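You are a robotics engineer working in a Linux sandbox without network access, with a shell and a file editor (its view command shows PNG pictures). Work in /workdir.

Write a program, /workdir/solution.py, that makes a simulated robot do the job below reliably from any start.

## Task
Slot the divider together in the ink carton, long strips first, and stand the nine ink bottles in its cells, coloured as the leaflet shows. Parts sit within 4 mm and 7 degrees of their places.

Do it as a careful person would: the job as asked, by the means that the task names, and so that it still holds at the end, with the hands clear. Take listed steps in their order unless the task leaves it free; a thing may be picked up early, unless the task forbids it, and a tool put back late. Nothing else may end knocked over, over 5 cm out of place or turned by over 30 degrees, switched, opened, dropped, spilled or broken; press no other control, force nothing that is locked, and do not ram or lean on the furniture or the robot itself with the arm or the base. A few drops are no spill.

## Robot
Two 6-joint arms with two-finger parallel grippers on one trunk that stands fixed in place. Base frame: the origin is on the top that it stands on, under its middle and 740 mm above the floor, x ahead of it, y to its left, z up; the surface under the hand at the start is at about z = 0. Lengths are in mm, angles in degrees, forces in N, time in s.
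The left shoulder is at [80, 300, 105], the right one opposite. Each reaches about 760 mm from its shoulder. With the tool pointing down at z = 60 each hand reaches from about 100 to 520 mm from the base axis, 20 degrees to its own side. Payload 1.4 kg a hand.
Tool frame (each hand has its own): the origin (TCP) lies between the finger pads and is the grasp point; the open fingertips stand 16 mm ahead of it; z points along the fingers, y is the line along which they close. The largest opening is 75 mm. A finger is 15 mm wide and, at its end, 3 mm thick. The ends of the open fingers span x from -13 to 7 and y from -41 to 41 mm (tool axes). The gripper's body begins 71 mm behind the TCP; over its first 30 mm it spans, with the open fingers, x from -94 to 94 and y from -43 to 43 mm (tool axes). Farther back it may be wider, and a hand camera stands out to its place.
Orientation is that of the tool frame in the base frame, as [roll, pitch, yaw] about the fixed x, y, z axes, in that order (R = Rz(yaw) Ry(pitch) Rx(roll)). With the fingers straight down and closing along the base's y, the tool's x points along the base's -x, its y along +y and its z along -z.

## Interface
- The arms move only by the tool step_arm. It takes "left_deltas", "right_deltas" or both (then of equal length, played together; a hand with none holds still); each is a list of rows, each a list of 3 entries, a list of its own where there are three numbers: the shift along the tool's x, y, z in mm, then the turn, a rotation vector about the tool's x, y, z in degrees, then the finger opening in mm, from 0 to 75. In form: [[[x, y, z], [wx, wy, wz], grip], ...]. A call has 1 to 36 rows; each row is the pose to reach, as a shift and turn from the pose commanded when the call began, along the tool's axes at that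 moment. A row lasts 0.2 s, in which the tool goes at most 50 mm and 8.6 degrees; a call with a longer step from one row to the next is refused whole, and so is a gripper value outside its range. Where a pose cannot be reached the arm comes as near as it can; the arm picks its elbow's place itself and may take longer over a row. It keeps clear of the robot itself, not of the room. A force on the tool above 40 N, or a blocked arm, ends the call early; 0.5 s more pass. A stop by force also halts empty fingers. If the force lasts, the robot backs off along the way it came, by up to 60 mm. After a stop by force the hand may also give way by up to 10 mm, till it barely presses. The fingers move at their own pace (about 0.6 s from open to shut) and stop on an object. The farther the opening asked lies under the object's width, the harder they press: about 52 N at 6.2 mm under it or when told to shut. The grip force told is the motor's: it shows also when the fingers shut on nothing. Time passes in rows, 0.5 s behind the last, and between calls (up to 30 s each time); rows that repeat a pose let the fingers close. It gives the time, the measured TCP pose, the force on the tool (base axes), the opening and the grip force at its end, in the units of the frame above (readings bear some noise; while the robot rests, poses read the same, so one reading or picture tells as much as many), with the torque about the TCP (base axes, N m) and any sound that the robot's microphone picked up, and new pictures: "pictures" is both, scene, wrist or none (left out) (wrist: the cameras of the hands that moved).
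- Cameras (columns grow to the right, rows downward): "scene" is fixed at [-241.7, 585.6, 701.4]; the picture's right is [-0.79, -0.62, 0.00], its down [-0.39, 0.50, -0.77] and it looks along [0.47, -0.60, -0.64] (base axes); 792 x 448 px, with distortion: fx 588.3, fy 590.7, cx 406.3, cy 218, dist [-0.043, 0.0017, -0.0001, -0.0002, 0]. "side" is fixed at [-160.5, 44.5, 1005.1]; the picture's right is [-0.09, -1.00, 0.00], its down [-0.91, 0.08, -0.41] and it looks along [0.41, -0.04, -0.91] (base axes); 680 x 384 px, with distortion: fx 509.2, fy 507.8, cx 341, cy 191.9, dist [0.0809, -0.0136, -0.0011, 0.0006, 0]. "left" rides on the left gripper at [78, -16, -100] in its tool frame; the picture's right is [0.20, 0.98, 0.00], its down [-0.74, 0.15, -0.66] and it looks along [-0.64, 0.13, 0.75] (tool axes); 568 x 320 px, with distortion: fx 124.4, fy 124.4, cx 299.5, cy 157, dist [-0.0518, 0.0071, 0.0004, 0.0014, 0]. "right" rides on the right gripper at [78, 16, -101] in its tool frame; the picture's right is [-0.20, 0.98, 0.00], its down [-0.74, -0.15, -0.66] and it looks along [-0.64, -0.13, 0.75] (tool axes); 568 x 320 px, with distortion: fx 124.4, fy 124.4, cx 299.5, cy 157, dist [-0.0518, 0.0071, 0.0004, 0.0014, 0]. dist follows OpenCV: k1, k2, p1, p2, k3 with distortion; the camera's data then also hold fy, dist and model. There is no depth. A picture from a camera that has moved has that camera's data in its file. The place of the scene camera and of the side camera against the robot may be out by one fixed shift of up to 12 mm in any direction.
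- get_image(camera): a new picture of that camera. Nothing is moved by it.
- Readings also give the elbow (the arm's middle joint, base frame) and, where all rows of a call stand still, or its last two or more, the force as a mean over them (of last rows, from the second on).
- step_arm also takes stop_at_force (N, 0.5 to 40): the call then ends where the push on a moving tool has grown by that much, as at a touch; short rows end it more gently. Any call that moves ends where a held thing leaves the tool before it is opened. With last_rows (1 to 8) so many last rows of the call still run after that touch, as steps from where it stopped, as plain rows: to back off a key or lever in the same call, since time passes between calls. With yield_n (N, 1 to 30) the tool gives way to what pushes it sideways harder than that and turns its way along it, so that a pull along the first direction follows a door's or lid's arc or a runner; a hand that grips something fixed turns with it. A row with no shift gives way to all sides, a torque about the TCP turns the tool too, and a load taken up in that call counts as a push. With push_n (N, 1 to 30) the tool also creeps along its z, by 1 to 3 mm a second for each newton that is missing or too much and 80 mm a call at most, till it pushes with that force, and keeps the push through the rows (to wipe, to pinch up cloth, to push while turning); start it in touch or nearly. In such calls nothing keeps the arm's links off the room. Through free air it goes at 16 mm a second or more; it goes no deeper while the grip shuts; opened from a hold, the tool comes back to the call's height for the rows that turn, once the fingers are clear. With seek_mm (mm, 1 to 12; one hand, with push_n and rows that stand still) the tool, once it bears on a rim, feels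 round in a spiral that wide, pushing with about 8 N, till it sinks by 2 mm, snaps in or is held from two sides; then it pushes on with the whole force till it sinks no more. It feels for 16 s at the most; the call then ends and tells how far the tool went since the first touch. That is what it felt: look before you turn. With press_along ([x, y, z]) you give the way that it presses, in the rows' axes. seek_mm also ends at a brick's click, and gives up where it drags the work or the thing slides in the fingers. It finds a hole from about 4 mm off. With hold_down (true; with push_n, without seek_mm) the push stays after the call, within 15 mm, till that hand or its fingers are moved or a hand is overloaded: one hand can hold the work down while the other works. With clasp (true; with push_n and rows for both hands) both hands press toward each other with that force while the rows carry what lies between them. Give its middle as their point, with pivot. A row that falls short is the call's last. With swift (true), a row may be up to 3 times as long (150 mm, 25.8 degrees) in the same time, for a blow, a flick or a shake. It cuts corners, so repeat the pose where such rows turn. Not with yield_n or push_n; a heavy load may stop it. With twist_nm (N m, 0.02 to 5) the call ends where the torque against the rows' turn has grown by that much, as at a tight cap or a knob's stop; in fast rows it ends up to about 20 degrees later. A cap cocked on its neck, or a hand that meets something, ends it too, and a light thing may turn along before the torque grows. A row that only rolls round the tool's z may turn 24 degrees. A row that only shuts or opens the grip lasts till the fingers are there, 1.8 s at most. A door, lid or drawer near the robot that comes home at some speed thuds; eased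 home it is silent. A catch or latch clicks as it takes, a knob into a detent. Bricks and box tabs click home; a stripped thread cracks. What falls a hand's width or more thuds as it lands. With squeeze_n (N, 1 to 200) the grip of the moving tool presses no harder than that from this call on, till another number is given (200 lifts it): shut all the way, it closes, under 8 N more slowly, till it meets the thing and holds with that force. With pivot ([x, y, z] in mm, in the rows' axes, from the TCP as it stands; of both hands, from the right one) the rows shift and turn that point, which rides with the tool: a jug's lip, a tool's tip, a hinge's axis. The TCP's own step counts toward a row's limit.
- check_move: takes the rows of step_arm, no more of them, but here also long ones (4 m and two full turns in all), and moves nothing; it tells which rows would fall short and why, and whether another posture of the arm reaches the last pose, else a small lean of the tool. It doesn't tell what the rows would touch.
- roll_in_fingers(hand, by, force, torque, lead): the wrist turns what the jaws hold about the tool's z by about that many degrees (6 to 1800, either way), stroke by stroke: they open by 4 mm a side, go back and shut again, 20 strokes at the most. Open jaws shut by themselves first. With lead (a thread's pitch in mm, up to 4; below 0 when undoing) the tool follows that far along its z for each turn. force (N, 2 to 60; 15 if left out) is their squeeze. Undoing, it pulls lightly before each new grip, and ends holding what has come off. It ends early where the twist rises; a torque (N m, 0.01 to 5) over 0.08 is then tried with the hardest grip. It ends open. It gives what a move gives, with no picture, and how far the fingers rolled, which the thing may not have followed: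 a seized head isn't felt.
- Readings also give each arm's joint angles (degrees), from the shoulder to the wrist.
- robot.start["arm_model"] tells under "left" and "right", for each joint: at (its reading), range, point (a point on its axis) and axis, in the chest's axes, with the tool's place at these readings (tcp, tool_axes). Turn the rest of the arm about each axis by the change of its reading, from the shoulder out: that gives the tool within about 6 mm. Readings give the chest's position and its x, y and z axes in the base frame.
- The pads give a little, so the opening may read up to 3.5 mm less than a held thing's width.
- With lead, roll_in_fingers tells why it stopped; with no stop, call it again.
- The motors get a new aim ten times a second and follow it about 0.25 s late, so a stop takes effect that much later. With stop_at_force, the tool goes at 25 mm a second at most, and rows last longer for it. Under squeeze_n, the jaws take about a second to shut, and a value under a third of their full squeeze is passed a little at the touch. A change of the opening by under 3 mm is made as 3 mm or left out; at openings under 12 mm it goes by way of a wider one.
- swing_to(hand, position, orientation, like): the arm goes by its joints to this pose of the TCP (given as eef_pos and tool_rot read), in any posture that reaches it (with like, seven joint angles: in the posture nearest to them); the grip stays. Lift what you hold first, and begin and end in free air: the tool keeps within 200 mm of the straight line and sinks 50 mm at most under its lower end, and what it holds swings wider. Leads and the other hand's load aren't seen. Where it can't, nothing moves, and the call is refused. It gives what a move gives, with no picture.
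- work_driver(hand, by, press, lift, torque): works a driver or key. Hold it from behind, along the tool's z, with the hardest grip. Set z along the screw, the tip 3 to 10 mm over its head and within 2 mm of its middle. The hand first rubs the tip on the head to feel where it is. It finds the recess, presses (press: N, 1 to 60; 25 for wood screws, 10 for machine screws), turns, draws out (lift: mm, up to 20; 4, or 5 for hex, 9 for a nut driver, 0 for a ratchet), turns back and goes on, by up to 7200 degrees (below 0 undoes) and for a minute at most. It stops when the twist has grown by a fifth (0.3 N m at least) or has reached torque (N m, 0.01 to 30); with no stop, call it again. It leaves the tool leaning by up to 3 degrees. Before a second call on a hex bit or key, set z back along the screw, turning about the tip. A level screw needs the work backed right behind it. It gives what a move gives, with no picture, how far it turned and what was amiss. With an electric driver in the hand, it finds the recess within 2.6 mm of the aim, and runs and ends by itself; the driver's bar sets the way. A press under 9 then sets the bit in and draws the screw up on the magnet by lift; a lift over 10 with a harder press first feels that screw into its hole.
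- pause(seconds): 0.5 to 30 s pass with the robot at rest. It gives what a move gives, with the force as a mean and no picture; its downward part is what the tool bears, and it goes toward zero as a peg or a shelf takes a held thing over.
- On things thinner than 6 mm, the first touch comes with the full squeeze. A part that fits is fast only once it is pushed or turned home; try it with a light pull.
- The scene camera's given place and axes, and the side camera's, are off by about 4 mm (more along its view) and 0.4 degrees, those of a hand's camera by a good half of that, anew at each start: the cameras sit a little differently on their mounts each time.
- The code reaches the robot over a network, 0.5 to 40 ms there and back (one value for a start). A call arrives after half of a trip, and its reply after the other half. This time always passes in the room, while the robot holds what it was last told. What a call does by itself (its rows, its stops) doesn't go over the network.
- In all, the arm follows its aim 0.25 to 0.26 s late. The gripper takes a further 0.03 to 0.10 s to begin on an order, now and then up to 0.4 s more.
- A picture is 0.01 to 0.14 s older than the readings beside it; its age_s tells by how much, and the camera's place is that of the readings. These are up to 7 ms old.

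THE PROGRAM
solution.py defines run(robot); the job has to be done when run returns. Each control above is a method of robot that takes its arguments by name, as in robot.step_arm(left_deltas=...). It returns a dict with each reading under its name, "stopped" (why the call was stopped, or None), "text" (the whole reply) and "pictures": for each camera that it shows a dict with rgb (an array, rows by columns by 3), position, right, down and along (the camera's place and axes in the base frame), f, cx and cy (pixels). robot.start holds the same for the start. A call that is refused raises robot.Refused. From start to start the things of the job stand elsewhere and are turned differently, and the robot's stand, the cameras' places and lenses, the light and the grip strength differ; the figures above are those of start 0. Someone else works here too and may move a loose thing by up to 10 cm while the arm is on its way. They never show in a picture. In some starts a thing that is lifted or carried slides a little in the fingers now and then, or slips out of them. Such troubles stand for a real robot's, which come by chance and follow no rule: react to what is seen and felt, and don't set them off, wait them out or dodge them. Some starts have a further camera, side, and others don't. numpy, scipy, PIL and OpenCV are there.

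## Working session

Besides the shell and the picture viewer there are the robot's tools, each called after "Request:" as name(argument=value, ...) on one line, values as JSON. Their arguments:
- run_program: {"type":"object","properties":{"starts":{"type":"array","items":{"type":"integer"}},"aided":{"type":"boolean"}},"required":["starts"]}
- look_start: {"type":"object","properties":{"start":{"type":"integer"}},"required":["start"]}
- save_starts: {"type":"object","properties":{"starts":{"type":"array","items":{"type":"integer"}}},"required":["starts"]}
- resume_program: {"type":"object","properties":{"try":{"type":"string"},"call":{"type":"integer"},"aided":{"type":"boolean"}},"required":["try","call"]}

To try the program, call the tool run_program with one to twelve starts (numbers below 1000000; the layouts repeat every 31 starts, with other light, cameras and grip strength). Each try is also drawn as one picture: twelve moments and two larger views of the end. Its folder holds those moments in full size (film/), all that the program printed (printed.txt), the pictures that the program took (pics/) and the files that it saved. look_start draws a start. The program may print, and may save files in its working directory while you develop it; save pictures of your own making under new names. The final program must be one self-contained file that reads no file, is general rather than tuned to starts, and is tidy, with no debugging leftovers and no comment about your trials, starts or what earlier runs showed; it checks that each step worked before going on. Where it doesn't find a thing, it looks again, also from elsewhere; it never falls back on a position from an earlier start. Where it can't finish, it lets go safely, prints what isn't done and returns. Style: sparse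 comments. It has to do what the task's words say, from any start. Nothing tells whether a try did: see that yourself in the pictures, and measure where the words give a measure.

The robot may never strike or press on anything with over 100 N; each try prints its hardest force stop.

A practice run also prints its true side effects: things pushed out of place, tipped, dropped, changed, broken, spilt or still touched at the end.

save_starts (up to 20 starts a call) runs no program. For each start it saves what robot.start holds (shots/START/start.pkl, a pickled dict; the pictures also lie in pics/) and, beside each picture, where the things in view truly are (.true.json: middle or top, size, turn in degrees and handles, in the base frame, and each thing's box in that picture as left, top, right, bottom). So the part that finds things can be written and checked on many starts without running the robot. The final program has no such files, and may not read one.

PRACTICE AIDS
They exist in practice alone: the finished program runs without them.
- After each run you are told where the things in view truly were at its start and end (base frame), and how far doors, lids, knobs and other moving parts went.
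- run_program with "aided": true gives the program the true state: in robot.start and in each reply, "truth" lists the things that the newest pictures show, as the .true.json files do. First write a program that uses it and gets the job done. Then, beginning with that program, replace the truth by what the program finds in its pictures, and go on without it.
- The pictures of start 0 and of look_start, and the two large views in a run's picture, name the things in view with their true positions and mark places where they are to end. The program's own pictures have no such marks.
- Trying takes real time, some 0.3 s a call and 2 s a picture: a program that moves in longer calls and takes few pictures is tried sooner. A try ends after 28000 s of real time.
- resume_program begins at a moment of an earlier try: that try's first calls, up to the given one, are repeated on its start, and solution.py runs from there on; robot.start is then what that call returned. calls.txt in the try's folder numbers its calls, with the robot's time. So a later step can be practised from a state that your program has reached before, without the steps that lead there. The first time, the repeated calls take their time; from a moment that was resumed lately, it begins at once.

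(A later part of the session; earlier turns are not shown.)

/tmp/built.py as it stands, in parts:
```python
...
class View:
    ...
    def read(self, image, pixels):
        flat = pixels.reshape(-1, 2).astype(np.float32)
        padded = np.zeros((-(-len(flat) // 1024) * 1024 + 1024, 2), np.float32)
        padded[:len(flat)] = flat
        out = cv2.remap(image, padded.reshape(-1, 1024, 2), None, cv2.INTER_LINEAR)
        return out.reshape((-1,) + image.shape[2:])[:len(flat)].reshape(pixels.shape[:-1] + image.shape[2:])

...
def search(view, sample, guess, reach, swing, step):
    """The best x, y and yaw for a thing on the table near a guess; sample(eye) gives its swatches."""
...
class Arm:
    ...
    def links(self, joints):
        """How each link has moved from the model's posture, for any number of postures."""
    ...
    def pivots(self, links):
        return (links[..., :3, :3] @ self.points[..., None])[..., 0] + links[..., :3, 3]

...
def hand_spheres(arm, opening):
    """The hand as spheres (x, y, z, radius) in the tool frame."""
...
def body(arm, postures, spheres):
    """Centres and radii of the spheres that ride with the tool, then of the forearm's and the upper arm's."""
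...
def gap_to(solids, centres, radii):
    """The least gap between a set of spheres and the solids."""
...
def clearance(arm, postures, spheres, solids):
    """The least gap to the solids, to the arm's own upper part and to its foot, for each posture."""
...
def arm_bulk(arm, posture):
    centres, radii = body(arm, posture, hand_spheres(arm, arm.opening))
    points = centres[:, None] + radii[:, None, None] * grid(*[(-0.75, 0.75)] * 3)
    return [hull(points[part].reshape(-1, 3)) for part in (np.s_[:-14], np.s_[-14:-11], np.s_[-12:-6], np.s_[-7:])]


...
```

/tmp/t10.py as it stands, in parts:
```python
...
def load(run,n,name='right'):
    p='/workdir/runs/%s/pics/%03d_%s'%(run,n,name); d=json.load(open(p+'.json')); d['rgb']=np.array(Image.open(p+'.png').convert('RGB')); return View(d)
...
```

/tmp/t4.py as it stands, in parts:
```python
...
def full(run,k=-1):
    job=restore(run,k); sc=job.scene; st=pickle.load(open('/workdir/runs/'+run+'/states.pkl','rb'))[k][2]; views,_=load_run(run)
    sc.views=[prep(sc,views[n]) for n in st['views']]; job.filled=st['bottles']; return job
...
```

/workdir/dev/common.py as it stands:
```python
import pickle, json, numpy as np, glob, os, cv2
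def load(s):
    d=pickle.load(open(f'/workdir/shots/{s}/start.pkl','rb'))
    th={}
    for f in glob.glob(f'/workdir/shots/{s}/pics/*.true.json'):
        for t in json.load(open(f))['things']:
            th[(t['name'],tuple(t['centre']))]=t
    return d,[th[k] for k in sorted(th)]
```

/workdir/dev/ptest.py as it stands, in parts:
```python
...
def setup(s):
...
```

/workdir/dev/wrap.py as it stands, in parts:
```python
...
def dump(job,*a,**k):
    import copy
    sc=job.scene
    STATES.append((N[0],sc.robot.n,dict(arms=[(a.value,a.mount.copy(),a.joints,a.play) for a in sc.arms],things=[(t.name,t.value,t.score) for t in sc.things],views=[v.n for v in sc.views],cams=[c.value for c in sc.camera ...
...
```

```bash
cd /workdir/dev; cat > /tmp/p1.py <<'E'
from ptest import *
import re,collections
np.set_printoptions(precision=1,suppress=True,linewidth=200)
D=[]
for s in (0,7):
    _,out=pickle.load(open('/workdir/runs/028_start%d/probe.pkl'%s,'rb')); job=setup(s); C=collections.Counter()
    for name,mode,path,other,text in out:
        arm=job.scene.arms[name=='right']
        m=re.search(r'\(row (\d+): ([^;]*); short by ([\d.]+) mm and ([\d.]+)',text)
        C[mode,m and m.group(2)]+=1
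        D.append((s,name,mode,path,other,int(m.group(1))-1 if m else 36,m and m.group(2)))
    for k in sorted(C,key=str): print(s,k,C[k])
pickle.dump(D,open('/tmp/probe.pkl','wb'))
print(collections.Counter((d[2],min(d[5],8)) for d in D))
E
PYTHONPATH=.:$PYTHONPATH python /tmp/p1.py
```

```text
0 (0, "the arm would meet the robot's body") 216
0 (0, 'joint 4 at its end (1 is at the shoulder)') 16
0 (0, 'joint 4, 6 at its end (1 is at the shoulder)') 1
0 (0, None) 145
0 (1, "the arm would meet the robot's body") 36
0 (1, 'joint 4 at its end (1 is at the shoulder)') 26
0 (1, 'joint 4, 6 at its end (1 is at the shoulder)') 1
0 (1, 'the arm would meet the other arm') 95
0 (1, None) 90
0 (2, "the arm would meet the robot's body") 24
0 (2, 'joint 4 at its end (1 is at the shoulder)') 4
0 (2, 'joint 4, 6 at its end (1 is at the shoulder)') 1
0 (2, 'joint 6 at its end (1 is at the shoulder)') 1
0 (2, 'the arm would meet the other arm') 1
0 (2, None) 43
7 (0, "the arm would meet the robot's body") 208
7 (0, 'joint 4 at its end (1 is at the shoulder)') 13
7 (0, None) 152
7 (1, "the arm can't take that pose from this posture") 1
7 (1, "the arm would meet the robot's body") 38
7 (1, 'joint 4 at its end (1 is at the shoulder)') 30
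7 (1, 'the arm would meet the other arm') 78
7 (1, None) 93
7 (2, "the arm would meet the robot's body") 30
7 (2, 'joint 4 at its end (1 is at the shoulder)') 7
7 (2, 'joint 4, 6 at its end (1 is at the shoulder)') 2
7 (2, 'joint 6 at its end (1 is at the shoulder)') 1
7 (2, None) 47
Counter({(0, 8): 720, (1, 8): 456, (2, 8): 149, (0, 3): 28, (1, 3): 14, (1, 5): 7, (1, 4): 5, (1, 6): 4, (2, 7): 4, (2, 6): 3, (2, 5): 2, (1, 7): 2, (2, 4): 2, (0, 7): 2, (0, 4): 1, (2, 3): 1})
```

```bash
cd /workdir/dev; cat > /tmp/p2.py <<'E'
from ptest import *
np.set_printoptions(precision=1,suppress=True,linewidth=200)
D=pickle.load(open('/tmp/probe.pkl','rb')); jobs={s:setup(s) for s in (0,7)}
import matplotlib; matplotlib.use('Agg'); import matplotlib.pyplot as plt
E
python -c "import matplotlib" ; cat > /tmp/p2.py <<'E'
from ptest import *
np.set_printoptions(precision=1,suppress=True,linewidth=200)
D=pickle.load(open('/tmp/probe.pkl','rb')); jobs={s:setup(s) for s in (0,7)}
def feats(s,name,q):
    arms=jobs[s].scene.arms; arm=arms[name=='right']; other=arms[name!='right']; sp=hand_spheres(arm,50.0)
    c,r=body(arm,q,sp); n=len(sp)
    own=clearance(arm,q,sp,[]); oth=gap_to(arm_bulk(other,PARKED),c,r)
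    foot=other.points[0]*[1,1,0]+np.outer([20,60,100],EZ)
    of=(np.linalg.norm(c[:,None]-foot,axis=-1).min(-1)-72-r).min()
    return float(own),float(oth),float(of),float(gap_to(POLE,c,r))
for mode,why in [(0,'body'),(1,'body'),(1,'other'),(2,'body')]:
    X=np.array([feats(s,n,p[k]) for s,n,m,p,o,k,w in D if m==mode and w and why in w and k>5])
    print(mode,why,len(X)); print(np.percentile(X,[0,5,25,50,75,95,100],axis=0).T)
for s,n,m,p,o,k,w in D:
    if w and 'joint' in w and k>5 and np.random.rand()<0.1: print(w,np.degrees(p[k-1]),np.degrees(p[k]))
E
PYTHONPATH=.:$PYTHONPATH python /tmp/p2.py
```

```text
0 body 424
[[-39.  -23.4 -17.2 -10.1   3.2  18.7  60. ]
 [ 60.   60.   60.   60.   60.   60.   60. ]
 [227.8 309.9 359.7 401.3 442.  483.9 504.3]
 [-44.   42.5  60.   60.   60.   60.   60. ]]
1 body 74
[[ 60.   60.   60.   60.   60.   60.   60. ]
 [-12.7   1.9  13.4  28.6  51.9  60.   60. ]
 [-28.  -16.8  -2.6   8.1  30.5  78.5  98.7]
 [-67.6 -39.3 -17.6   8.6  26.9  44.1  60. ]]
1 other 173
[[ 60.   60.   60.   60.   60.   60.   60. ]
 [-36.6 -25.6 -11.   -1.7   9.8  20.9  43.1]
 [-36.5 -26.8 -11.5  -4.2   6.9  32.7  97.3]
 [-71.5 -34.5  -3.8  19.8  39.8  59.6  60. ]]
2 body 54
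[[-28.  -21.2  52.1  60.   60.   60.   60. ]
 [ 36.   59.8  60.   60.   60.   60.   60. ]
 [ 43.5  69.8 125.  177.9 242.1 338.9 354.9]
 [-57.9 -52.1 -39.6 -26.3 -15.7  60.   60. ]]
joint 6 at its end (1 is at the shoulder) [ 76.  -12.5 114.4  70.8  89.4 -79. ] [ 78.  -10.9 115.   70.3  89.3 -79. ]
joint 4 at its end (1 is at the shoulder) [ 79.7  20.   76.6  58.9  91.7 -79.8] [ 80.5  21.3  75.7  58.5  91.7 -79.8]
joint 4 at its end (1 is at the shoulder) [ 58.5   2.2  93.3  55.3  80.3 -99.6] [ 59.1   3.2  92.6  54.5  79.9 -99.6]
joint 4 at its end (1 is at the shoulder) [ 68.4 -10.5 106.7  57.4  86.7 -89.4] [ 70.2  -8.7 106.3  55.2  86.3 -89.4]
joint 4 at its end (1 is at the shoulder) [ 67.8  13.7 125.  -10.5  63.1 -82.5] [ 68.3  14.7 125.4 -12.7  62.4 -82.5]
joint 4 at its end (1 is at the shoulder) [ 88.1 -14.7 109.   78.   89.  -66.2] [ 92.9 -11.3 108.7  79.   88.6 -66.2]
joint 4 at its end (1 is at the shoulder) [ 63.1  12.9  79.6  66.6  83.3 -94.4] [ 63.7  14.6  78.2  66.3  83.  -94.4]Traceback (most recent call last):
  File "<string>", line 1, in <module>
    import matplotlib
ModuleNotFoundError: No module named 'matplotlib'
```

```bash
cd /workdir/dev; cat > /tmp/p3.py <<'E'
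from ptest import *
from scipy.optimize import least_squares
np.set_printoptions(precision=1,suppress=True,linewidth=200)
D=pickle.load(open('/tmp/probe.pkl','rb')); jobs={s:setup(s) for s in (0,7)}
def rel(s,name,q):
    arm=jobs[s].scene.arms[name=='right']; L=arm.links(q); T=L[5]@arm.tcp; pv=arm.pivots(L)
    m=np.diag([1,-1 if name=='left' else 1,1,1.]); return m@T@m,pv@m[:3,:3]
B=[rel(s,n,(p[k]+p[k-1])/2) for s,n,m,p,o,k,w in D if w and 'body' in w and k>5]
O=[rel(s,n,p[j]) for s,n,m,p,o,k,w in D if k>9 and not (w and 'joint' in w) for j in (k-2,k-5)]
TB,PB=map(np.array,zip(*B)); TO,PO=map(np.array,zip(*O))
pickle.dump((TB,PB,TO,PO),open('/tmp/bd.pkl','wb'))
print(PB[0],len(TB),len(TO))
img=np.full((1000,1500,3),255,np.uint8)
for T,col in ((TO,(0,170,0)),(TB,(0,0,255))):
    for t in T:
        p=t[:3,3]; cv2.circle(img,(int(750-p[1]*1.4),int(500-p[0]*1.4)),2,col,-1)
        r=np.linalg.norm(p[:2]-[60,-300])
        if r<300 and p[1]<-200: cv2.circle(img,(int(100+r*2.5),int(980-p[2]*1.6)),2,col,-1)
cv2.imwrite('/tmp/m.png',img)
E
PYTHONPATH=.:$PYTHONPATH python /tmp/p3.py
```

```text
[[  60.  -300.    64.1]
 [  68.3 -281.8  105. ]
 [  43.5 -335.8  362.2]
 [ 146.1 -113.   302.9]
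 [ 152.5  -98.9  220.5]
 [ 138.7 -145.3  199.3]] 552 2582
```

View /tmp/m.png

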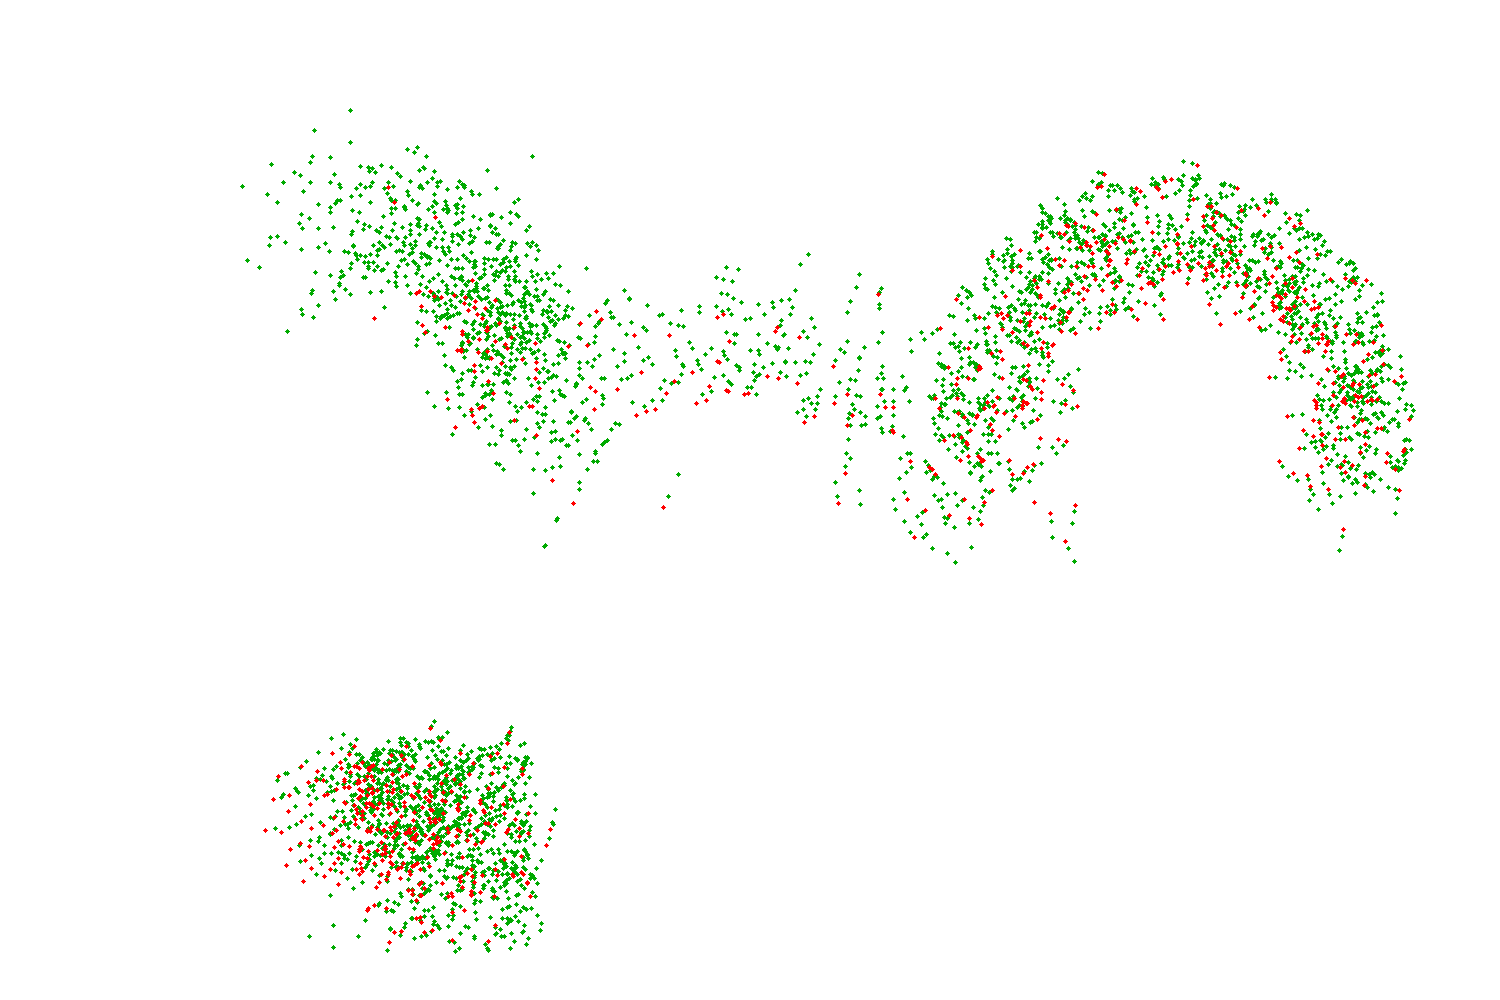

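```bash
cd /workdir/dev; cat > /tmp/p4.py <<'E'
from ptest import *
from scipy.optimize import least_squares
np.set_printoptions(precision=1,suppress=True,linewidth=200)
TB,PB,TO,PO=pickle.load(open('/tmp/bd.pkl','rb'))
def near(T): return np.linalg.norm(T[:,:2,3]-[60,-300],axis=1)<200
kb,ko=near(TB),near(TO); TB,PB,TO,PO=TB[kb],PB[kb],TO[ko],PO[ko]
def seg(p,a,b):
    d=b-a; t=np.clip(((p-a)*d).sum(-1)/((d*d).sum(-1)+1e-9),0,1); return np.linalg.norm(p-a-t[...,None]*d,axis=-1)
K=8
def gaps(x,T,P):
    S=x[6:].reshape(-1,4); c=S[:,:3]@T[:,:3,:3].swapaxes(1,2)+T[:,None,:3,3]
    foot=seg(c,np.array([60,-300,x[0]]),np.array([60,-300,x[1]]))-x[2]
    sh=np.linalg.norm(c-P[:,None,1],axis=-1)-x[3]
    up=seg(c,P[:,None,1],P[:,None,2])-x[4]
    return np.stack([foot,sh,up],-1)-S[:,3:]
x0=np.r_[20,80,72,60,42,0,np.array([(0,0,0,25),(-30,0,-40,35),(-70,0,-77,35),(-20,0,-80,45),(-45,0,-160,48),(78,16,-105,30),(30,0,-105,25),(70,0,-80,25.)]).ravel()]
def soft(g,b): g=g.reshape(len(g),-1); m=g.min(1); return m-b*np.log(np.exp(-(g-m[:,None])/b).sum(1))
x=x0
for b in (6,3,1,0.3):
    f=lambda x:np.r_[soft(gaps(x,TB,PB),b),0.5*np.minimum(soft(gaps(x,TO,PO),b),0),0.02*(x-x0)]
    x=least_squares(f,x,loss='soft_l1',f_scale=2,max_nfev=60).x
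print(x[:6]); print(x[6:].reshape(-1,4))
g=gaps(x,TB,PB); m=g.reshape(len(g),-1); print(np.percentile(m.min(1),[0,1,5,25,50,75,95,99,100]))
print(np.bincount(m.argmin(1),minlength=3*K).reshape(K,3))
print(np.percentile(gaps(x,TO,PO).min((1,2)),[0,1,5,25]))
E
PYTHONPATH=.:$PYTHONPATH python /tmp/p4.py
```

```text
[-17.6 -17.6  83.5  34.8  18.9  -0. ]
[[  18.7   46.    17.8   11.5]
 [   9.8  -40.8   15.2   16.3]
 [ -54.5   -0.4  -70.5   76.3]
 [  -3.5   40.8  -61.6   34.7]
 [  -9.2  -45.3  -60.3   34.7]
 [  86.3   18.8 -131.4   39.8]
 [  25.6    4.6 -105.3   10.2]
 [  86.6   23.1  -69.1    9.4]]
[-18.  -10.   -5.6  -2.1   0.2   2.7  16.5  56.4  85.3]
[[ 21  12   0]
 [ 15  20   0]
 [  0  17   0]
 [  0  48   0]
 [  0  76   0]
 [  0  27 104]
 [  0   0   0]
 [  2  75  17]]
[-26.1  -6.5  -1.1   4.7]
```

```bash
cd /workdir/dev; cat >> /tmp/p4.py <<'E'
r=m.min(1)
for k in np.argsort(-r)[:30]:
    T=TB[k]; print('%.0f'%r[k],T[:3,3],'z',T[:3,2]*10,'x',T[:3,0]*10,'wrist',PB[k,3],'elbow',PB[k,2])
E
PYTHONPATH=.:$PYTHONPATH python /tmp/p4.py | tail -30
```

```text
85 [  49.3 -101.4  110.7] z [ -0.2   0.5 -10. ] x [ 9.1 -4.1 -0.4] wrist [ 14.1 -96.7 352.5] elbow [  69.5 -342.6  361.3]
76 [  27.8 -114.7  126.2] z [-1.8 -1.2 -9.8] x [ 8.5 -5.2 -1. ] wrist [ 20.  -66.3 366.5] elbow [  62.5 -314.9  366.7]
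74 [  -7.8 -125.2  105.7] z [ 1.1 -0.3 -9.9] x [-7.6 -6.5 -0.6] wrist [  6.3 -86.5 347.4] elbow [  67.7 -330.5  364. ]
70 [ -11.1 -142.4  128.4] z [ 1.6  0.2 -9.9] x [-3.  -9.5 -0.7] wrist [-26.  -99.9 369.3] elbow [  73.5 -331.5  363.4]
58 [  48.  -102.3  126.7] z [  0.5   0.1 -10. ] x [ -0.5 -10.   -0.2] wrist [ 42.4 -61.2 367.4] elbow [  60.9 -312.7  367. ]
54 [  21.6 -130.6   89.5] z [ 0.7 -0.8 -9.9] x [ -0.6 -10.    0.7] wrist [ 11.8 -68.  325.5] elbow [  62.3 -311.6  367.1]
45 [   0.1 -112.3  100.6] z [-1.3 -0.6 -9.9] x [ 4.7 -8.8 -0.1] wrist [  1.  -61.9 339.5] elbow [  61.3 -305.2  367.9]
39 [  17.9 -132.4  140.5] z [  0.9   0.3 -10. ] x [ 5.5 -8.3  0.3] wrist [-21.3 -99.5 378.9] elbow [  73.3 -332.8  363.2]
36 [  51.3 -448.4   55.6] z [-0.1  4.1 -9.1] x [-9.9 -1.2 -0.5] wrist [ 101.  -541.   276.9] elbow [  61.7 -309.4  368.9]
26 [  72.2 -132.3   44.1] z [ 1.   4.5 -8.9] x [-8.8 -3.7 -2.8] wrist [  84.7 -222.5  270.2] elbow [   8.2 -462.1  288.2]
25 [  57.  -437.2   60.3] z [-0.9  2.7 -9.6] x [7.7 6.3 1. ] wrist [  36.8 -528.4  286.8] elbow [  61.  -290.7  367.4]
24 [ 103.8 -441.8   52.9] z [-1.2  2.4 -9.6] x [ 9.4  3.3 -0.4] wrist [  85.  -515.   286.2] elbow [  57.3 -277.2  365.6]
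24 [  86.8 -155.7   69.2] z [ 0.3 -1.  -9.9] x [-10.    0.7  -0.3] wrist [ 128.6 -136.9  309.7] elbow [  32.2 -366.   352.7]
21 [  66.7 -173.9   67.9] z [ -0.1   0.4 -10. ] x [-6.1 -7.9 -0.3] wrist [  94.6 -148.2  309. ] elbow [  39.1 -391.9  343.1]
21 [  89.6 -446.6   60.8] z [  0.2  -0.  -10. ] x [-9.7 -2.5 -0.2] wrist [ 128.7 -434.3  301.8] elbow [  15.2 -212.4  340.9]
20 [ 108.1 -156.3   42. ] z [-0.3 -3.3 -9.4] x [ 7.1 -6.7  2.1] wrist [ 84.7 -48.2 259.8] elbow [  62.4 -274.6  369. ]
19 [  71.8 -424.3   70.8] z [-1.7 -1.9 -9.7] x [ 4.4  8.6 -2.5] wrist [  78.1 -418.1  315.4] elbow [  40.  -168.8  320.4]
19 [  26.9 -454.7   34.3] z [ -0.1  -0.5 -10. ] x [-8.1  5.9 -0.2] wrist [  64.2 -469.7  275.1] elbow [  58.4 -229.9  353.2]
18 [  39.5 -439.7   52.1] z [ 1.3 -0.9 -9.9] x [-5.5  8.2 -1.4] wrist [  43.5 -455.3  296.5] elbow [  69.8 -209.   344.3]
18 [ 111.2 -217.1   84.4] z [ 0.5 -3.5 -9.4] x [-7.8 -5.9  1.8] wrist [ 146.1 -113.   302.9] elbow [  43.5 -335.8  362.2]
17 [ 118.3 -432.9   58. ] z [ -0.2   0.7 -10. ] x [9.1 4.  0.1] wrist [  82.6 -467.6  297.3] elbow [  49.7 -223.1  350.4]
17 [  82.2 -147.5   37. ] z [ -0.2  -0.8 -10. ] x [ 7.9 -6.1  0.3] wrist [  50.1 -101.7  275. ] elbow [  61.9 -337.9  362.6]
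16 [  72.7 -148.3   33.2] z [-1.2 -1.3 -9.8] x [-9.6 -2.2  1.5] wrist [ 140.1 -105.3  263.2] elbow [  52.4 -318.3  366.1]
15 [ 118.7 -401.1   72.3] z [-0.2 -1.5 -9.9] x [ 0.8  9.9 -1.5] wrist [ 114.6 -411.8  316.7] elbow [   4.  -185.2  323.9]
15 [  89.4 -423.7   72.8] z [ -0.4  -0.6 -10. ] x [ 6.2  7.8 -0.8] wrist [  69.1 -442.6  315.8] elbow [  53.2 -191.7  335.7]
14 [  43.2 -418.    69.9] z [ 0.2  1.7 -9.9] x [-5.3  8.4  1.3] wrist [  63.1 -496.   300.7] elbow [  59.3 -250.8  359.8]
13 [  32.9 -455.3   52.5] z [-0.7 -2.5 -9.7] x [10.   0.2 -0.7] wrist [   8.5 -399.1  288.2] elbow [ 124.2 -176.6  315.8]
13 [  49.4 -157.4   68.4] z [-0.3  2.1 -9.8] x [ 8.8 -4.6 -1.3] wrist [  20.8 -187.   308.8] elbow [ 103.4 -425.1  320.5]
13 [  45.8 -145.    66. ] z [ 0.7  2.4 -9.7] x [-9.4 -3.2 -1.5] wrist [  73.4 -189.9  305. ] elbow [  43.  -440.1  314.2]
13 [  17.1 -439.5   43.6] z [  0.6   0.7 -10. ] x [-6.5  7.6  0.2] wrist [  34.4 -491.4  282.1] elbow [  66.2 -253.8  360.6]
```

```bash
cd /workdir/dev; cat > /tmp/p5.py <<'E'
from ptest import *
from scipy.optimize import least_squares
np.set_printoptions(precision=1,suppress=True,linewidth=200)
D=pickle.load(open('/tmp/probe.pkl','rb')); jobs={s:setup(s) for s in (0,7)}
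def rel(s,name,q,o):
    arms=jobs[s].scene.arms; arm=arms[name=='right']; oth=arms[name!='right']; L=arm.links(q); T=L[5]@arm.tcp
    m=np.diag([1,-1 if name=='left' else 1,1,1.]); return m@T@m,np.vstack([arm.pivots(L),oth.pivots(oth.links(o))])@m[:3,:3]
B=[rel(s,n,(p[k]+p[k-1])/2,o) for s,n,m,p,o,k,w in D if w and 'meet' in w and k>5]
O=[rel(s,n,p[k-2],o) for s,n,m,p,o,k,w in D if k>9 and not (w and 'joint' in w)]
TB,PB=map(np.array,zip(*B)); TO,PO=map(np.array,zip(*O))
def seg(p,a,b):
    d=b-a; t=np.clip(((p-a)*d).sum(-1)/((d*d).sum(-1)+1e-9),0,1); return np.linalg.norm(p-a-t[...,None]*d,axis=-1)
def gaps(x,T,P):
    S=x[10:].reshape(-1,4); c=S[:,:3]@T[:,:3,:3].swapaxes(1,2)+T[:,None,:3,3]; P=P[:,None]
    out=[]
    for k,e in ((0,0),(6,1)):
        f=P[:,:,k]*[1,1,0]
        out+=[seg(c,f+x[0]*EZ,f+x[1]*EZ)-x[2],np.linalg.norm(c-P[:,:,k+1],axis=-1)-x[3]-e*x[7],seg(c,P[:,:,k+1],P[:,:,k+2])-x[4]-e*x[8]]
    out+=[np.linalg.norm(c[...,:2]-[x[6],0],axis=-1)-x[5],seg(c,P[:,:,8],P[:,:,9])-x[9]]
    return np.stack(out,-1)-S[:,3:]
def soft(g,b): g=g.reshape(len(g),-1); m=g.min(1); return m-b*np.log(np.exp(-(g-m[:,None])/b).sum(1))
rng=np.random.default_rng(int(sys.argv[1]))
S0=np.array([(0,38,5,12),(0,-38,5,12),(-54,0,-70,50),(-5,40,-62,25),(-5,-40,-62,25),(86,19,-125,30),(86,19,-75,15),(-85,35,-70,20),(-85,-35,-70,20),(-45,0,-160,45.)])
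x0=np.r_[10,50,65,50,35,40,0,0,0,45,S0.ravel()]; x=x0+rng.normal(size=len(x0))*4*(int(sys.argv[1])>0)
for b in (5,2,0.5):
    f=lambda x:np.r_[soft(gaps(x,TB,PB),b),0.5*np.minimum(soft(gaps(x,TO,PO),b),0),0.04*(x-x0)]
    x=least_squares(f,x,loss='soft_l1',f_scale=2,max_nfev=30).x
print(x[:10])
g=gaps(x,TB,PB); m=g.reshape(len(g),-1); print(np.percentile(m.min(1),[0,1,5,25,50,75,95,99,100]))
print(np.c_[x[10:].reshape(-1,4),np.bincount(m.argmin(1),minlength=8*len(S0)).reshape(-1,8)])
print(np.percentile(gaps(x,TO,PO).min((1,2)),[0,1,5,25]))
E
export OMP_NUM_THREADS=1; (PYTHONPATH=.:$PYTHONPATH python /tmp/p5.py 0 >/tmp/o1 2>&1 &  PYTHONPATH=.:$PYTHONPATH python /tmp/p5.py 1 > /tmp/o2 2>&1; wait); cat /tmp/o1 /tmp/o2
```

```text
[-27.1 -27.1 103.1  36.4  27.7  -8.1   6.    3.   -4.3  83.3]
[-32.3 -17.5  -7.3  -2.8   0.3   3.9  16.6  30.   49.2]
[[  -6.9   40.7    7.1   20.7   24.     6.     0.    49.    36.     2.     1.     0. ]
 [  -1.3  -35.7    5.5   19.9   22.    15.     0.     8.     0.     0.     0.     0. ]
 [ -44.8    9.7  -55.5   58.9    0.     5.     0.     3.    15.     5.     6.     0. ]
 [  -2.7   42.4  -61.2   31.2    0.    47.     0.     0.    12.     3.     6.     0. ]
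 [ -11.7  -43.1  -59.7   35.6    1.    75.     0.     0.     0.     0.     0.     0. ]
 [  80.2   19.4 -118.3   33.1    3.    38.   186.     0.     7.    18.    20.     1. ]
 [  58.8   19.8 -102.   -43.2    0.     0.     0.     0.     0.     0.     0.     0. ]
 [ -90.1   57.4  -66.2   22.8    0.     0.     0.     1.    14.    23.    13.     3. ]
 [ -80.2  -49.   -65.2   32.     0.     5.     0.     0.     4.    11.     6.     0. ]
 [ -59.8   -5.7 -206.7   48.5    0.     0.     0.     0.     0.     0.    11.    21. ]]
[-29.8 -13.6  -3.5   3.8]
[-26.6 -26.6 106.5  41.9  33.4  -1.7  -0.6   3.   -4.5  79.7]
[-31.1 -16.5  -7.2  -2.6   0.3   3.7  15.   25.9  42.1]
[[  -5.5   38.2    4.8   17.4   22.    11.     0.    36.    36.     2.     0.     0. ]
 [  -1.3  -35.     7.    14.9   21.    15.     0.     8.     0.     0.     0.     0. ]
 [ -45.4    6.6  -68.8   60.5    0.     7.     0.     1.    17.     6.     6.     0. ]
 [   0.6   48.5  -60.2   19.5    0.    43.     0.     0.     9.     3.     4.     0. ]
 [ -13.5  -41.   -62.4   33.2    0.    80.     0.     0.     0.     0.     0.     0. ]
 [  26.8   64.4 -227.1   16.     0.     0.     1.     0.     0.     0.    14.     9. ]
 [  80.4   19.2 -117.8   27.1    2.    37.   185.     0.     7.    15.    15.     1. ]
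 [ -87.9   59.3  -64.3   17.1    0.     0.     0.     2.    13.    27.    13.     0. ]
 [ -85.7  -51.4  -61.5   21.2    0.     3.     0.     0.     4.    12.     5.     0. ]
 [ -67.1   -3.4 -212.5   44.6    0.     0.     0.     0.     0.     0.    12.    22. ]]
[-29.6 -15.4  -3.9   3.6]
```

```bash
cd /workdir/dev; python - <<'E'
s=open('/tmp/p5.py').read()
s=s.replace("x[10:]","x[14:]").replace("x[:10]","x[:14]")
s=s.replace("out+=[seg(c,f+x[0]*EZ,f+x[1]*EZ)-x[2],","d=c-f; q=np.stack([np.maximum(d[...,0]-x[0],-d[...,0]-x[1]),abs(d[...,1])-x[10],d[...,2]-x[11]],-1); bx=np.linalg.norm(np.maximum(q,0),axis=-1)+np.minimum(q.max(-1),0); out+=[bx,seg(c,f,f+x[12]*EZ)-x[2],")
s=s.replace("x0=np.r_[10,50,65,50,35,40,0,0,0,45,","x0=np.r_[80,100,60,45,30,20,0,0,0,45,100,25,60,0,").replace("8*len(S0)).reshape(-1,8)","10*len(S0)).reshape(-1,10)")
open('/tmp/p6.py','w').write(s)
E
export OMP_NUM_THREADS=1; (PYTHONPATH=.:$PYTHONPATH python /tmp/p6.py 0 >/tmp/o1 2>&1 &  PYTHONPATH=.:$PYTHONPATH python /tmp/p6.py 1 > /tmp/o2 2>&1; wait); cat /tmp/o1 /tmp/o2; python - <<'E'
from PIL import Image
a=Image.open('/workdir/shots/7/pics/000_scene.png'); import glob
b=Image.open(glob.glob('/workdir/shots/*/pics/000_side.png')[0])
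m=Image.new('RGB',(1500,850)); m.paste(a.resize((1500,848))); m.save('/tmp/m.png')
E
```

```text
[ 81.   64.8  99.3  89.5  81.2  43.7  10.8   3.2  -4.3 107.7 153.7 100.9  75.5   0. ]
[-20.   -9.   -6.4  -2.2   0.2   2.7   8.3  23.6  40.6]
[[   1.6   38.9    8.7  -36.1   24.     0.     8.     0.    46.    14.    23.     2.     0.     0. ]
 [   2.   -37.3    6.   -35.3   24.     1.    15.     0.    11.     0.     0.     0.     0.     0. ]
 [ -32.9    2.3 -117.3    4.2    0.     0.     5.     0.     0.     0.     0.     0.     6.     0. ]
 [  -9.8   36.6  -61.7  -14.3    2.     0.    50.     0.     6.     0.    13.     5.     7.     0. ]
 [  -8.8  -45.   -52.7  -22.6    1.     0.    69.     0.     0.     0.     0.     0.     0.     0. ]
 [  76.3   20.9 -102.3  -27.     2.     0.    46.    60.     0.     1.     7.     6.    12.     0. ]
 [  90.6   18.9 -129.7  -25.6    0.     0.     1.   108.     0.     0.     0.    12.     9.     0. ]
 [ -76.8   50.5  -61.9  -21.2    0.     0.     3.     0.     4.     4.    17.    29.    16.     0. ]
 [ -71.9  -38.2  -74.3   -8.9    0.     0.     8.     0.     2.     1.     2.    13.     7.     0. ]
 [-130.2    0.9 -144.   -30.9    0.     0.     0.     0.     0.     0.     0.    12.     2.    10. ]]
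[-27.8  -6.9  -2.3   3.9]
[ 75.2  63.7  93.3  88.5  79.8  44.7   3.5   2.9  -3.3  45.  151.8 104.   88.8  -0. ]
[-13.6 -10.3  -6.4  -2.1   0.2   2.6   9.8  33.   50.3]
[[  -3.1   40.7    2.2  -31.8   22.     0.    11.     0.    48.    10.    27.     3.     0.     0. ]
 [  -1.9  -37.     0.1  -31.8   21.     0.    19.     0.    12.     0.     1.     0.     0.     0. ]
 [ -36.3    1.6  -86.9   15.4    3.     0.     9.     0.     4.     0.     2.     0.     6.     0. ]
 [   0.7   49.4  -59.7  -28.     0.     0.    44.     0.     1.     0.     8.     4.     4.     0. ]
 [ -10.   -43.9  -52.1  -20.4    3.     0.    67.     0.     0.     0.     0.     0.     0.     0. ]
 [  89.3   23.2 -131.6  -23.     1.     0.     1.   110.     0.     0.     0.    16.    14.     0. ]
 [  80.1   18.4 -100.   -29.     1.     0.    43.    61.     1.     1.     7.     3.     7.     0. ]
 [ -75.7   48.7  -63.   -18.3    0.     0.     5.     0.     5.     6.    18.    36.    16.     0. ]
 [ -76.9  -43.9  -68.   -14.7    0.     0.     6.     0.     2.     1.     5.    18.     6.     0. ]
 [ -59.2    0.2 -191.4   -5.7    0.     0.     0.     0.     0.     0.     0.     0.     7.     0. ]]
[-18.4  -9.2  -2.3   3.8]
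```

View /tmp/m.png

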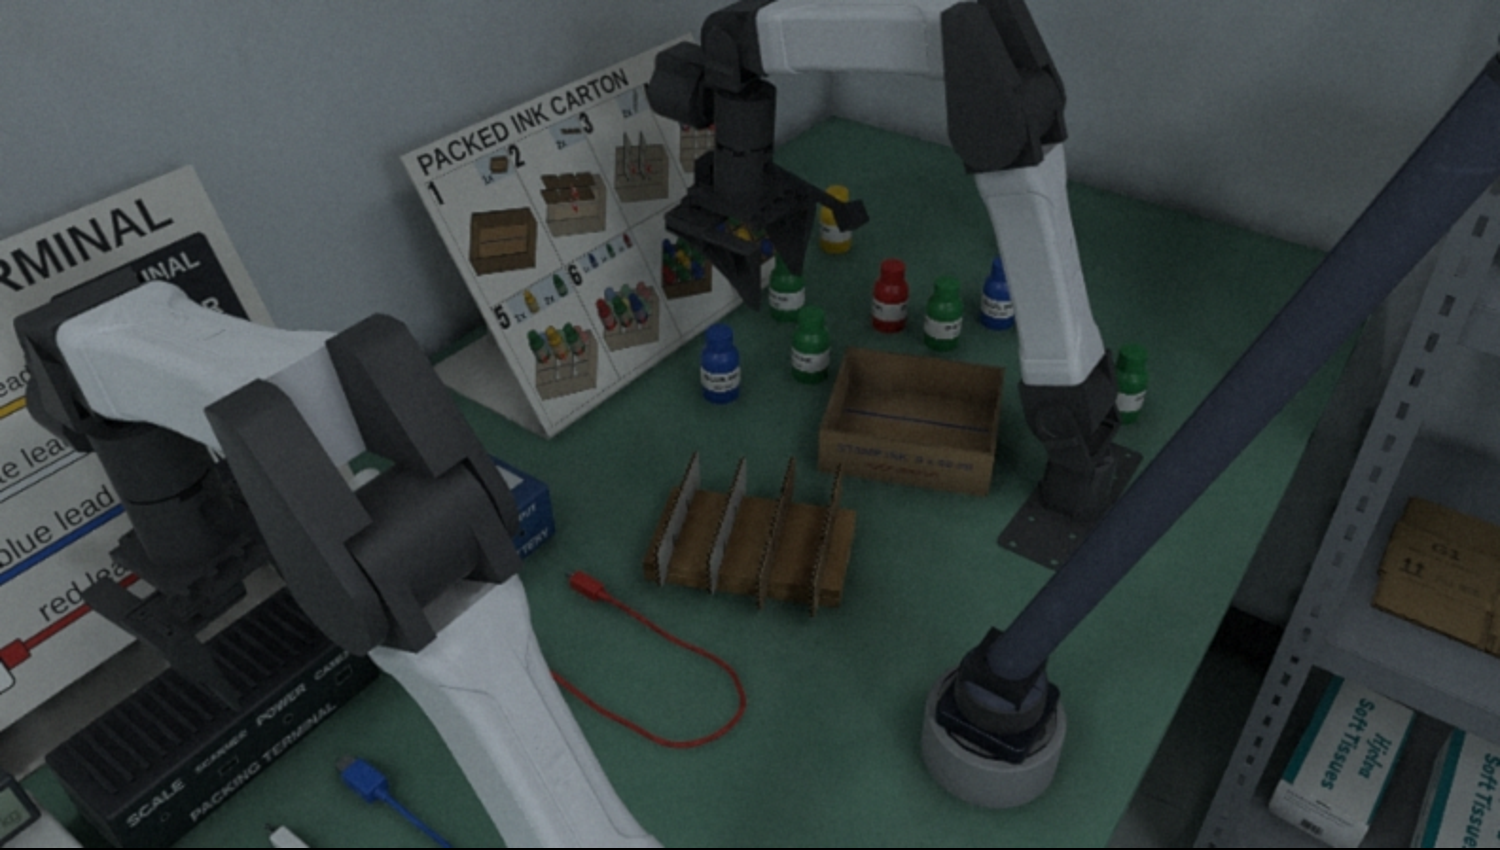

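```bash
cd /workdir/dev; cat > /tmp/p7.py <<'E'
from ptest import *
np.set_printoptions(precision=1,suppress=True,linewidth=200)
D=pickle.load(open('/tmp/probe.pkl','rb')); jobs={s:setup(s) for s in (0,7)}
def feats(s,name,q):
    arms=jobs[s].scene.arms; arm=arms[name=='right']; other=arms[name!='right']; sp=hand_spheres(arm,50.0)
    c,r=body(arm,q,sp); n=len(sp); pv=arm.pivots(arm.links(q))
    feet=[box(a.points[0]*[1,1,0]-[45,116,0],a.points[0]*[1,1,0]+[45,116,64]) for a in arms]
    sh=(np.linalg.norm(c[:n]-pv[1],axis=-1)-r[:n]).min()
    up=(np.linalg.norm(c[:n,None]-c[None,-7:],axis=-1).min(-1)-r[:n]).min()
    osh=(np.linalg.norm(c-other.pivots(other.links(PARKED))[1],axis=-1)-r).min()
    return [float(x) for x in (gap_to(feet,c[:n],r[:n]),sh,up,gap_to(arm_bulk(other,PARKED),c,r),osh,gap_to(POLE,c,r),gap_to(feet,c[n:],r[n:]))]
X=np.array([feats(s,n,(p[k]+p[k-1])/2) for s,n,m,p,o,k,w in D if w and 'meet' in w and k>5]); M=np.array([m for s,n,m,p,o,k,w in D if w and 'meet' in w and k>5])
for off in ([0,60,42,0,60,0],[0,60,36,5,62,0],[3,62,36,8,65,3],[3,64,38,10,68,5],[0,58,34,10,70,0]):
    G=X[:,:6]-off; print(off,np.bincount(G.argmin(1)))
    for m in range(3): print('  ',m,np.percentile(G.min(1)[M==m],[0,5,25,50,75,90,95,99,100]))
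print(X[:,6].min())
G=X[:,:6]-[3,62,36,8,65,3]
for k in range(6): print(k,np.percentile(G.min(1)[G.argmin(1)==k],[5,25,50,75,95]))
E
PYTHONPATH=.:$PYTHONPATH python /tmp/p7.py
```

```text
[0, 60, 42, 0, 60, 0] [118 225 144  63  60 116]
   0 [-43.6 -22.5 -15.5  -9.2  -3.4  -0.1   2.    5.4   7. ]
   1 [-69.1 -35.9 -17.1  -8.1  -1.8   3.3   5.1  11.   22.1]
   2 [-60.1 -52.6 -38.3 -25.6 -16.9 -10.9   0.2   4.    6. ]
[0, 60, 36, 5, 62, 0] [112 261 108  80  53 112]
   0 [-43.6 -22.5 -12.2  -6.8  -3.    0.4   2.2   5.8   7. ]
   1 [-69.1 -37.2 -19.9  -9.9  -3.3   1.1   3.5   9.   21.8]
   2 [-60.1 -52.6 -38.3 -25.6 -16.9 -10.2   0.2   4.    6. ]
[3, 62, 36, 8, 65, 3] [115 263 103  80  53 112]
   0 [-46.6 -24.5 -13.3  -8.4  -4.7  -1.6  -0.3   3.8   5. ]
   1 [-72.1 -40.2 -22.9 -12.9  -6.3  -1.9   0.5   6.   18.8]
   2 [-63.1 -55.6 -41.3 -28.1 -19.9 -11.1  -2.8   1.    3. ]
[3, 64, 38, 10, 68, 5] [102 267 104  75  62 116]
   0 [-48.6 -26.5 -15.1 -10.2  -6.5  -3.2  -1.4   1.9   3. ]
   1 [-74.1 -42.2 -24.9 -14.6  -7.7  -3.3  -0.3   3.   18.5]
   2 [-65.1 -57.6 -43.3 -30.1 -21.9 -13.1  -4.8   0.1   1. ]
[0, 58, 34, 10, 70, 0] [106 257 108  72  73 110]
   0 [-43.6 -20.5 -10.4  -5.3  -1.1   1.9   3.7   7.8   9. ]
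   1 [-69.1 -40.1 -24.3 -14.6  -7.2  -2.   -0.2   5.2  17.6]
   2 [-60.1 -52.6 -38.3 -25.1 -16.9  -8.2   0.2   4.    6. ]
8.065312192139999
0 [-15.2 -11.   -6.8  -3.3   0.8]
1 [-26.2 -16.3  -8.   -4.5   0.6]
2 [-14.5 -12.4  -9.5  -7.1  -2.9]
3 [-38.5 -24.3 -16.2  -9.3  -3.3]
4 [-22.2 -13.9  -8.7  -2.1   4.6]
5 [-55.9 -40.3 -28.7 -18.9  -7.7]
```

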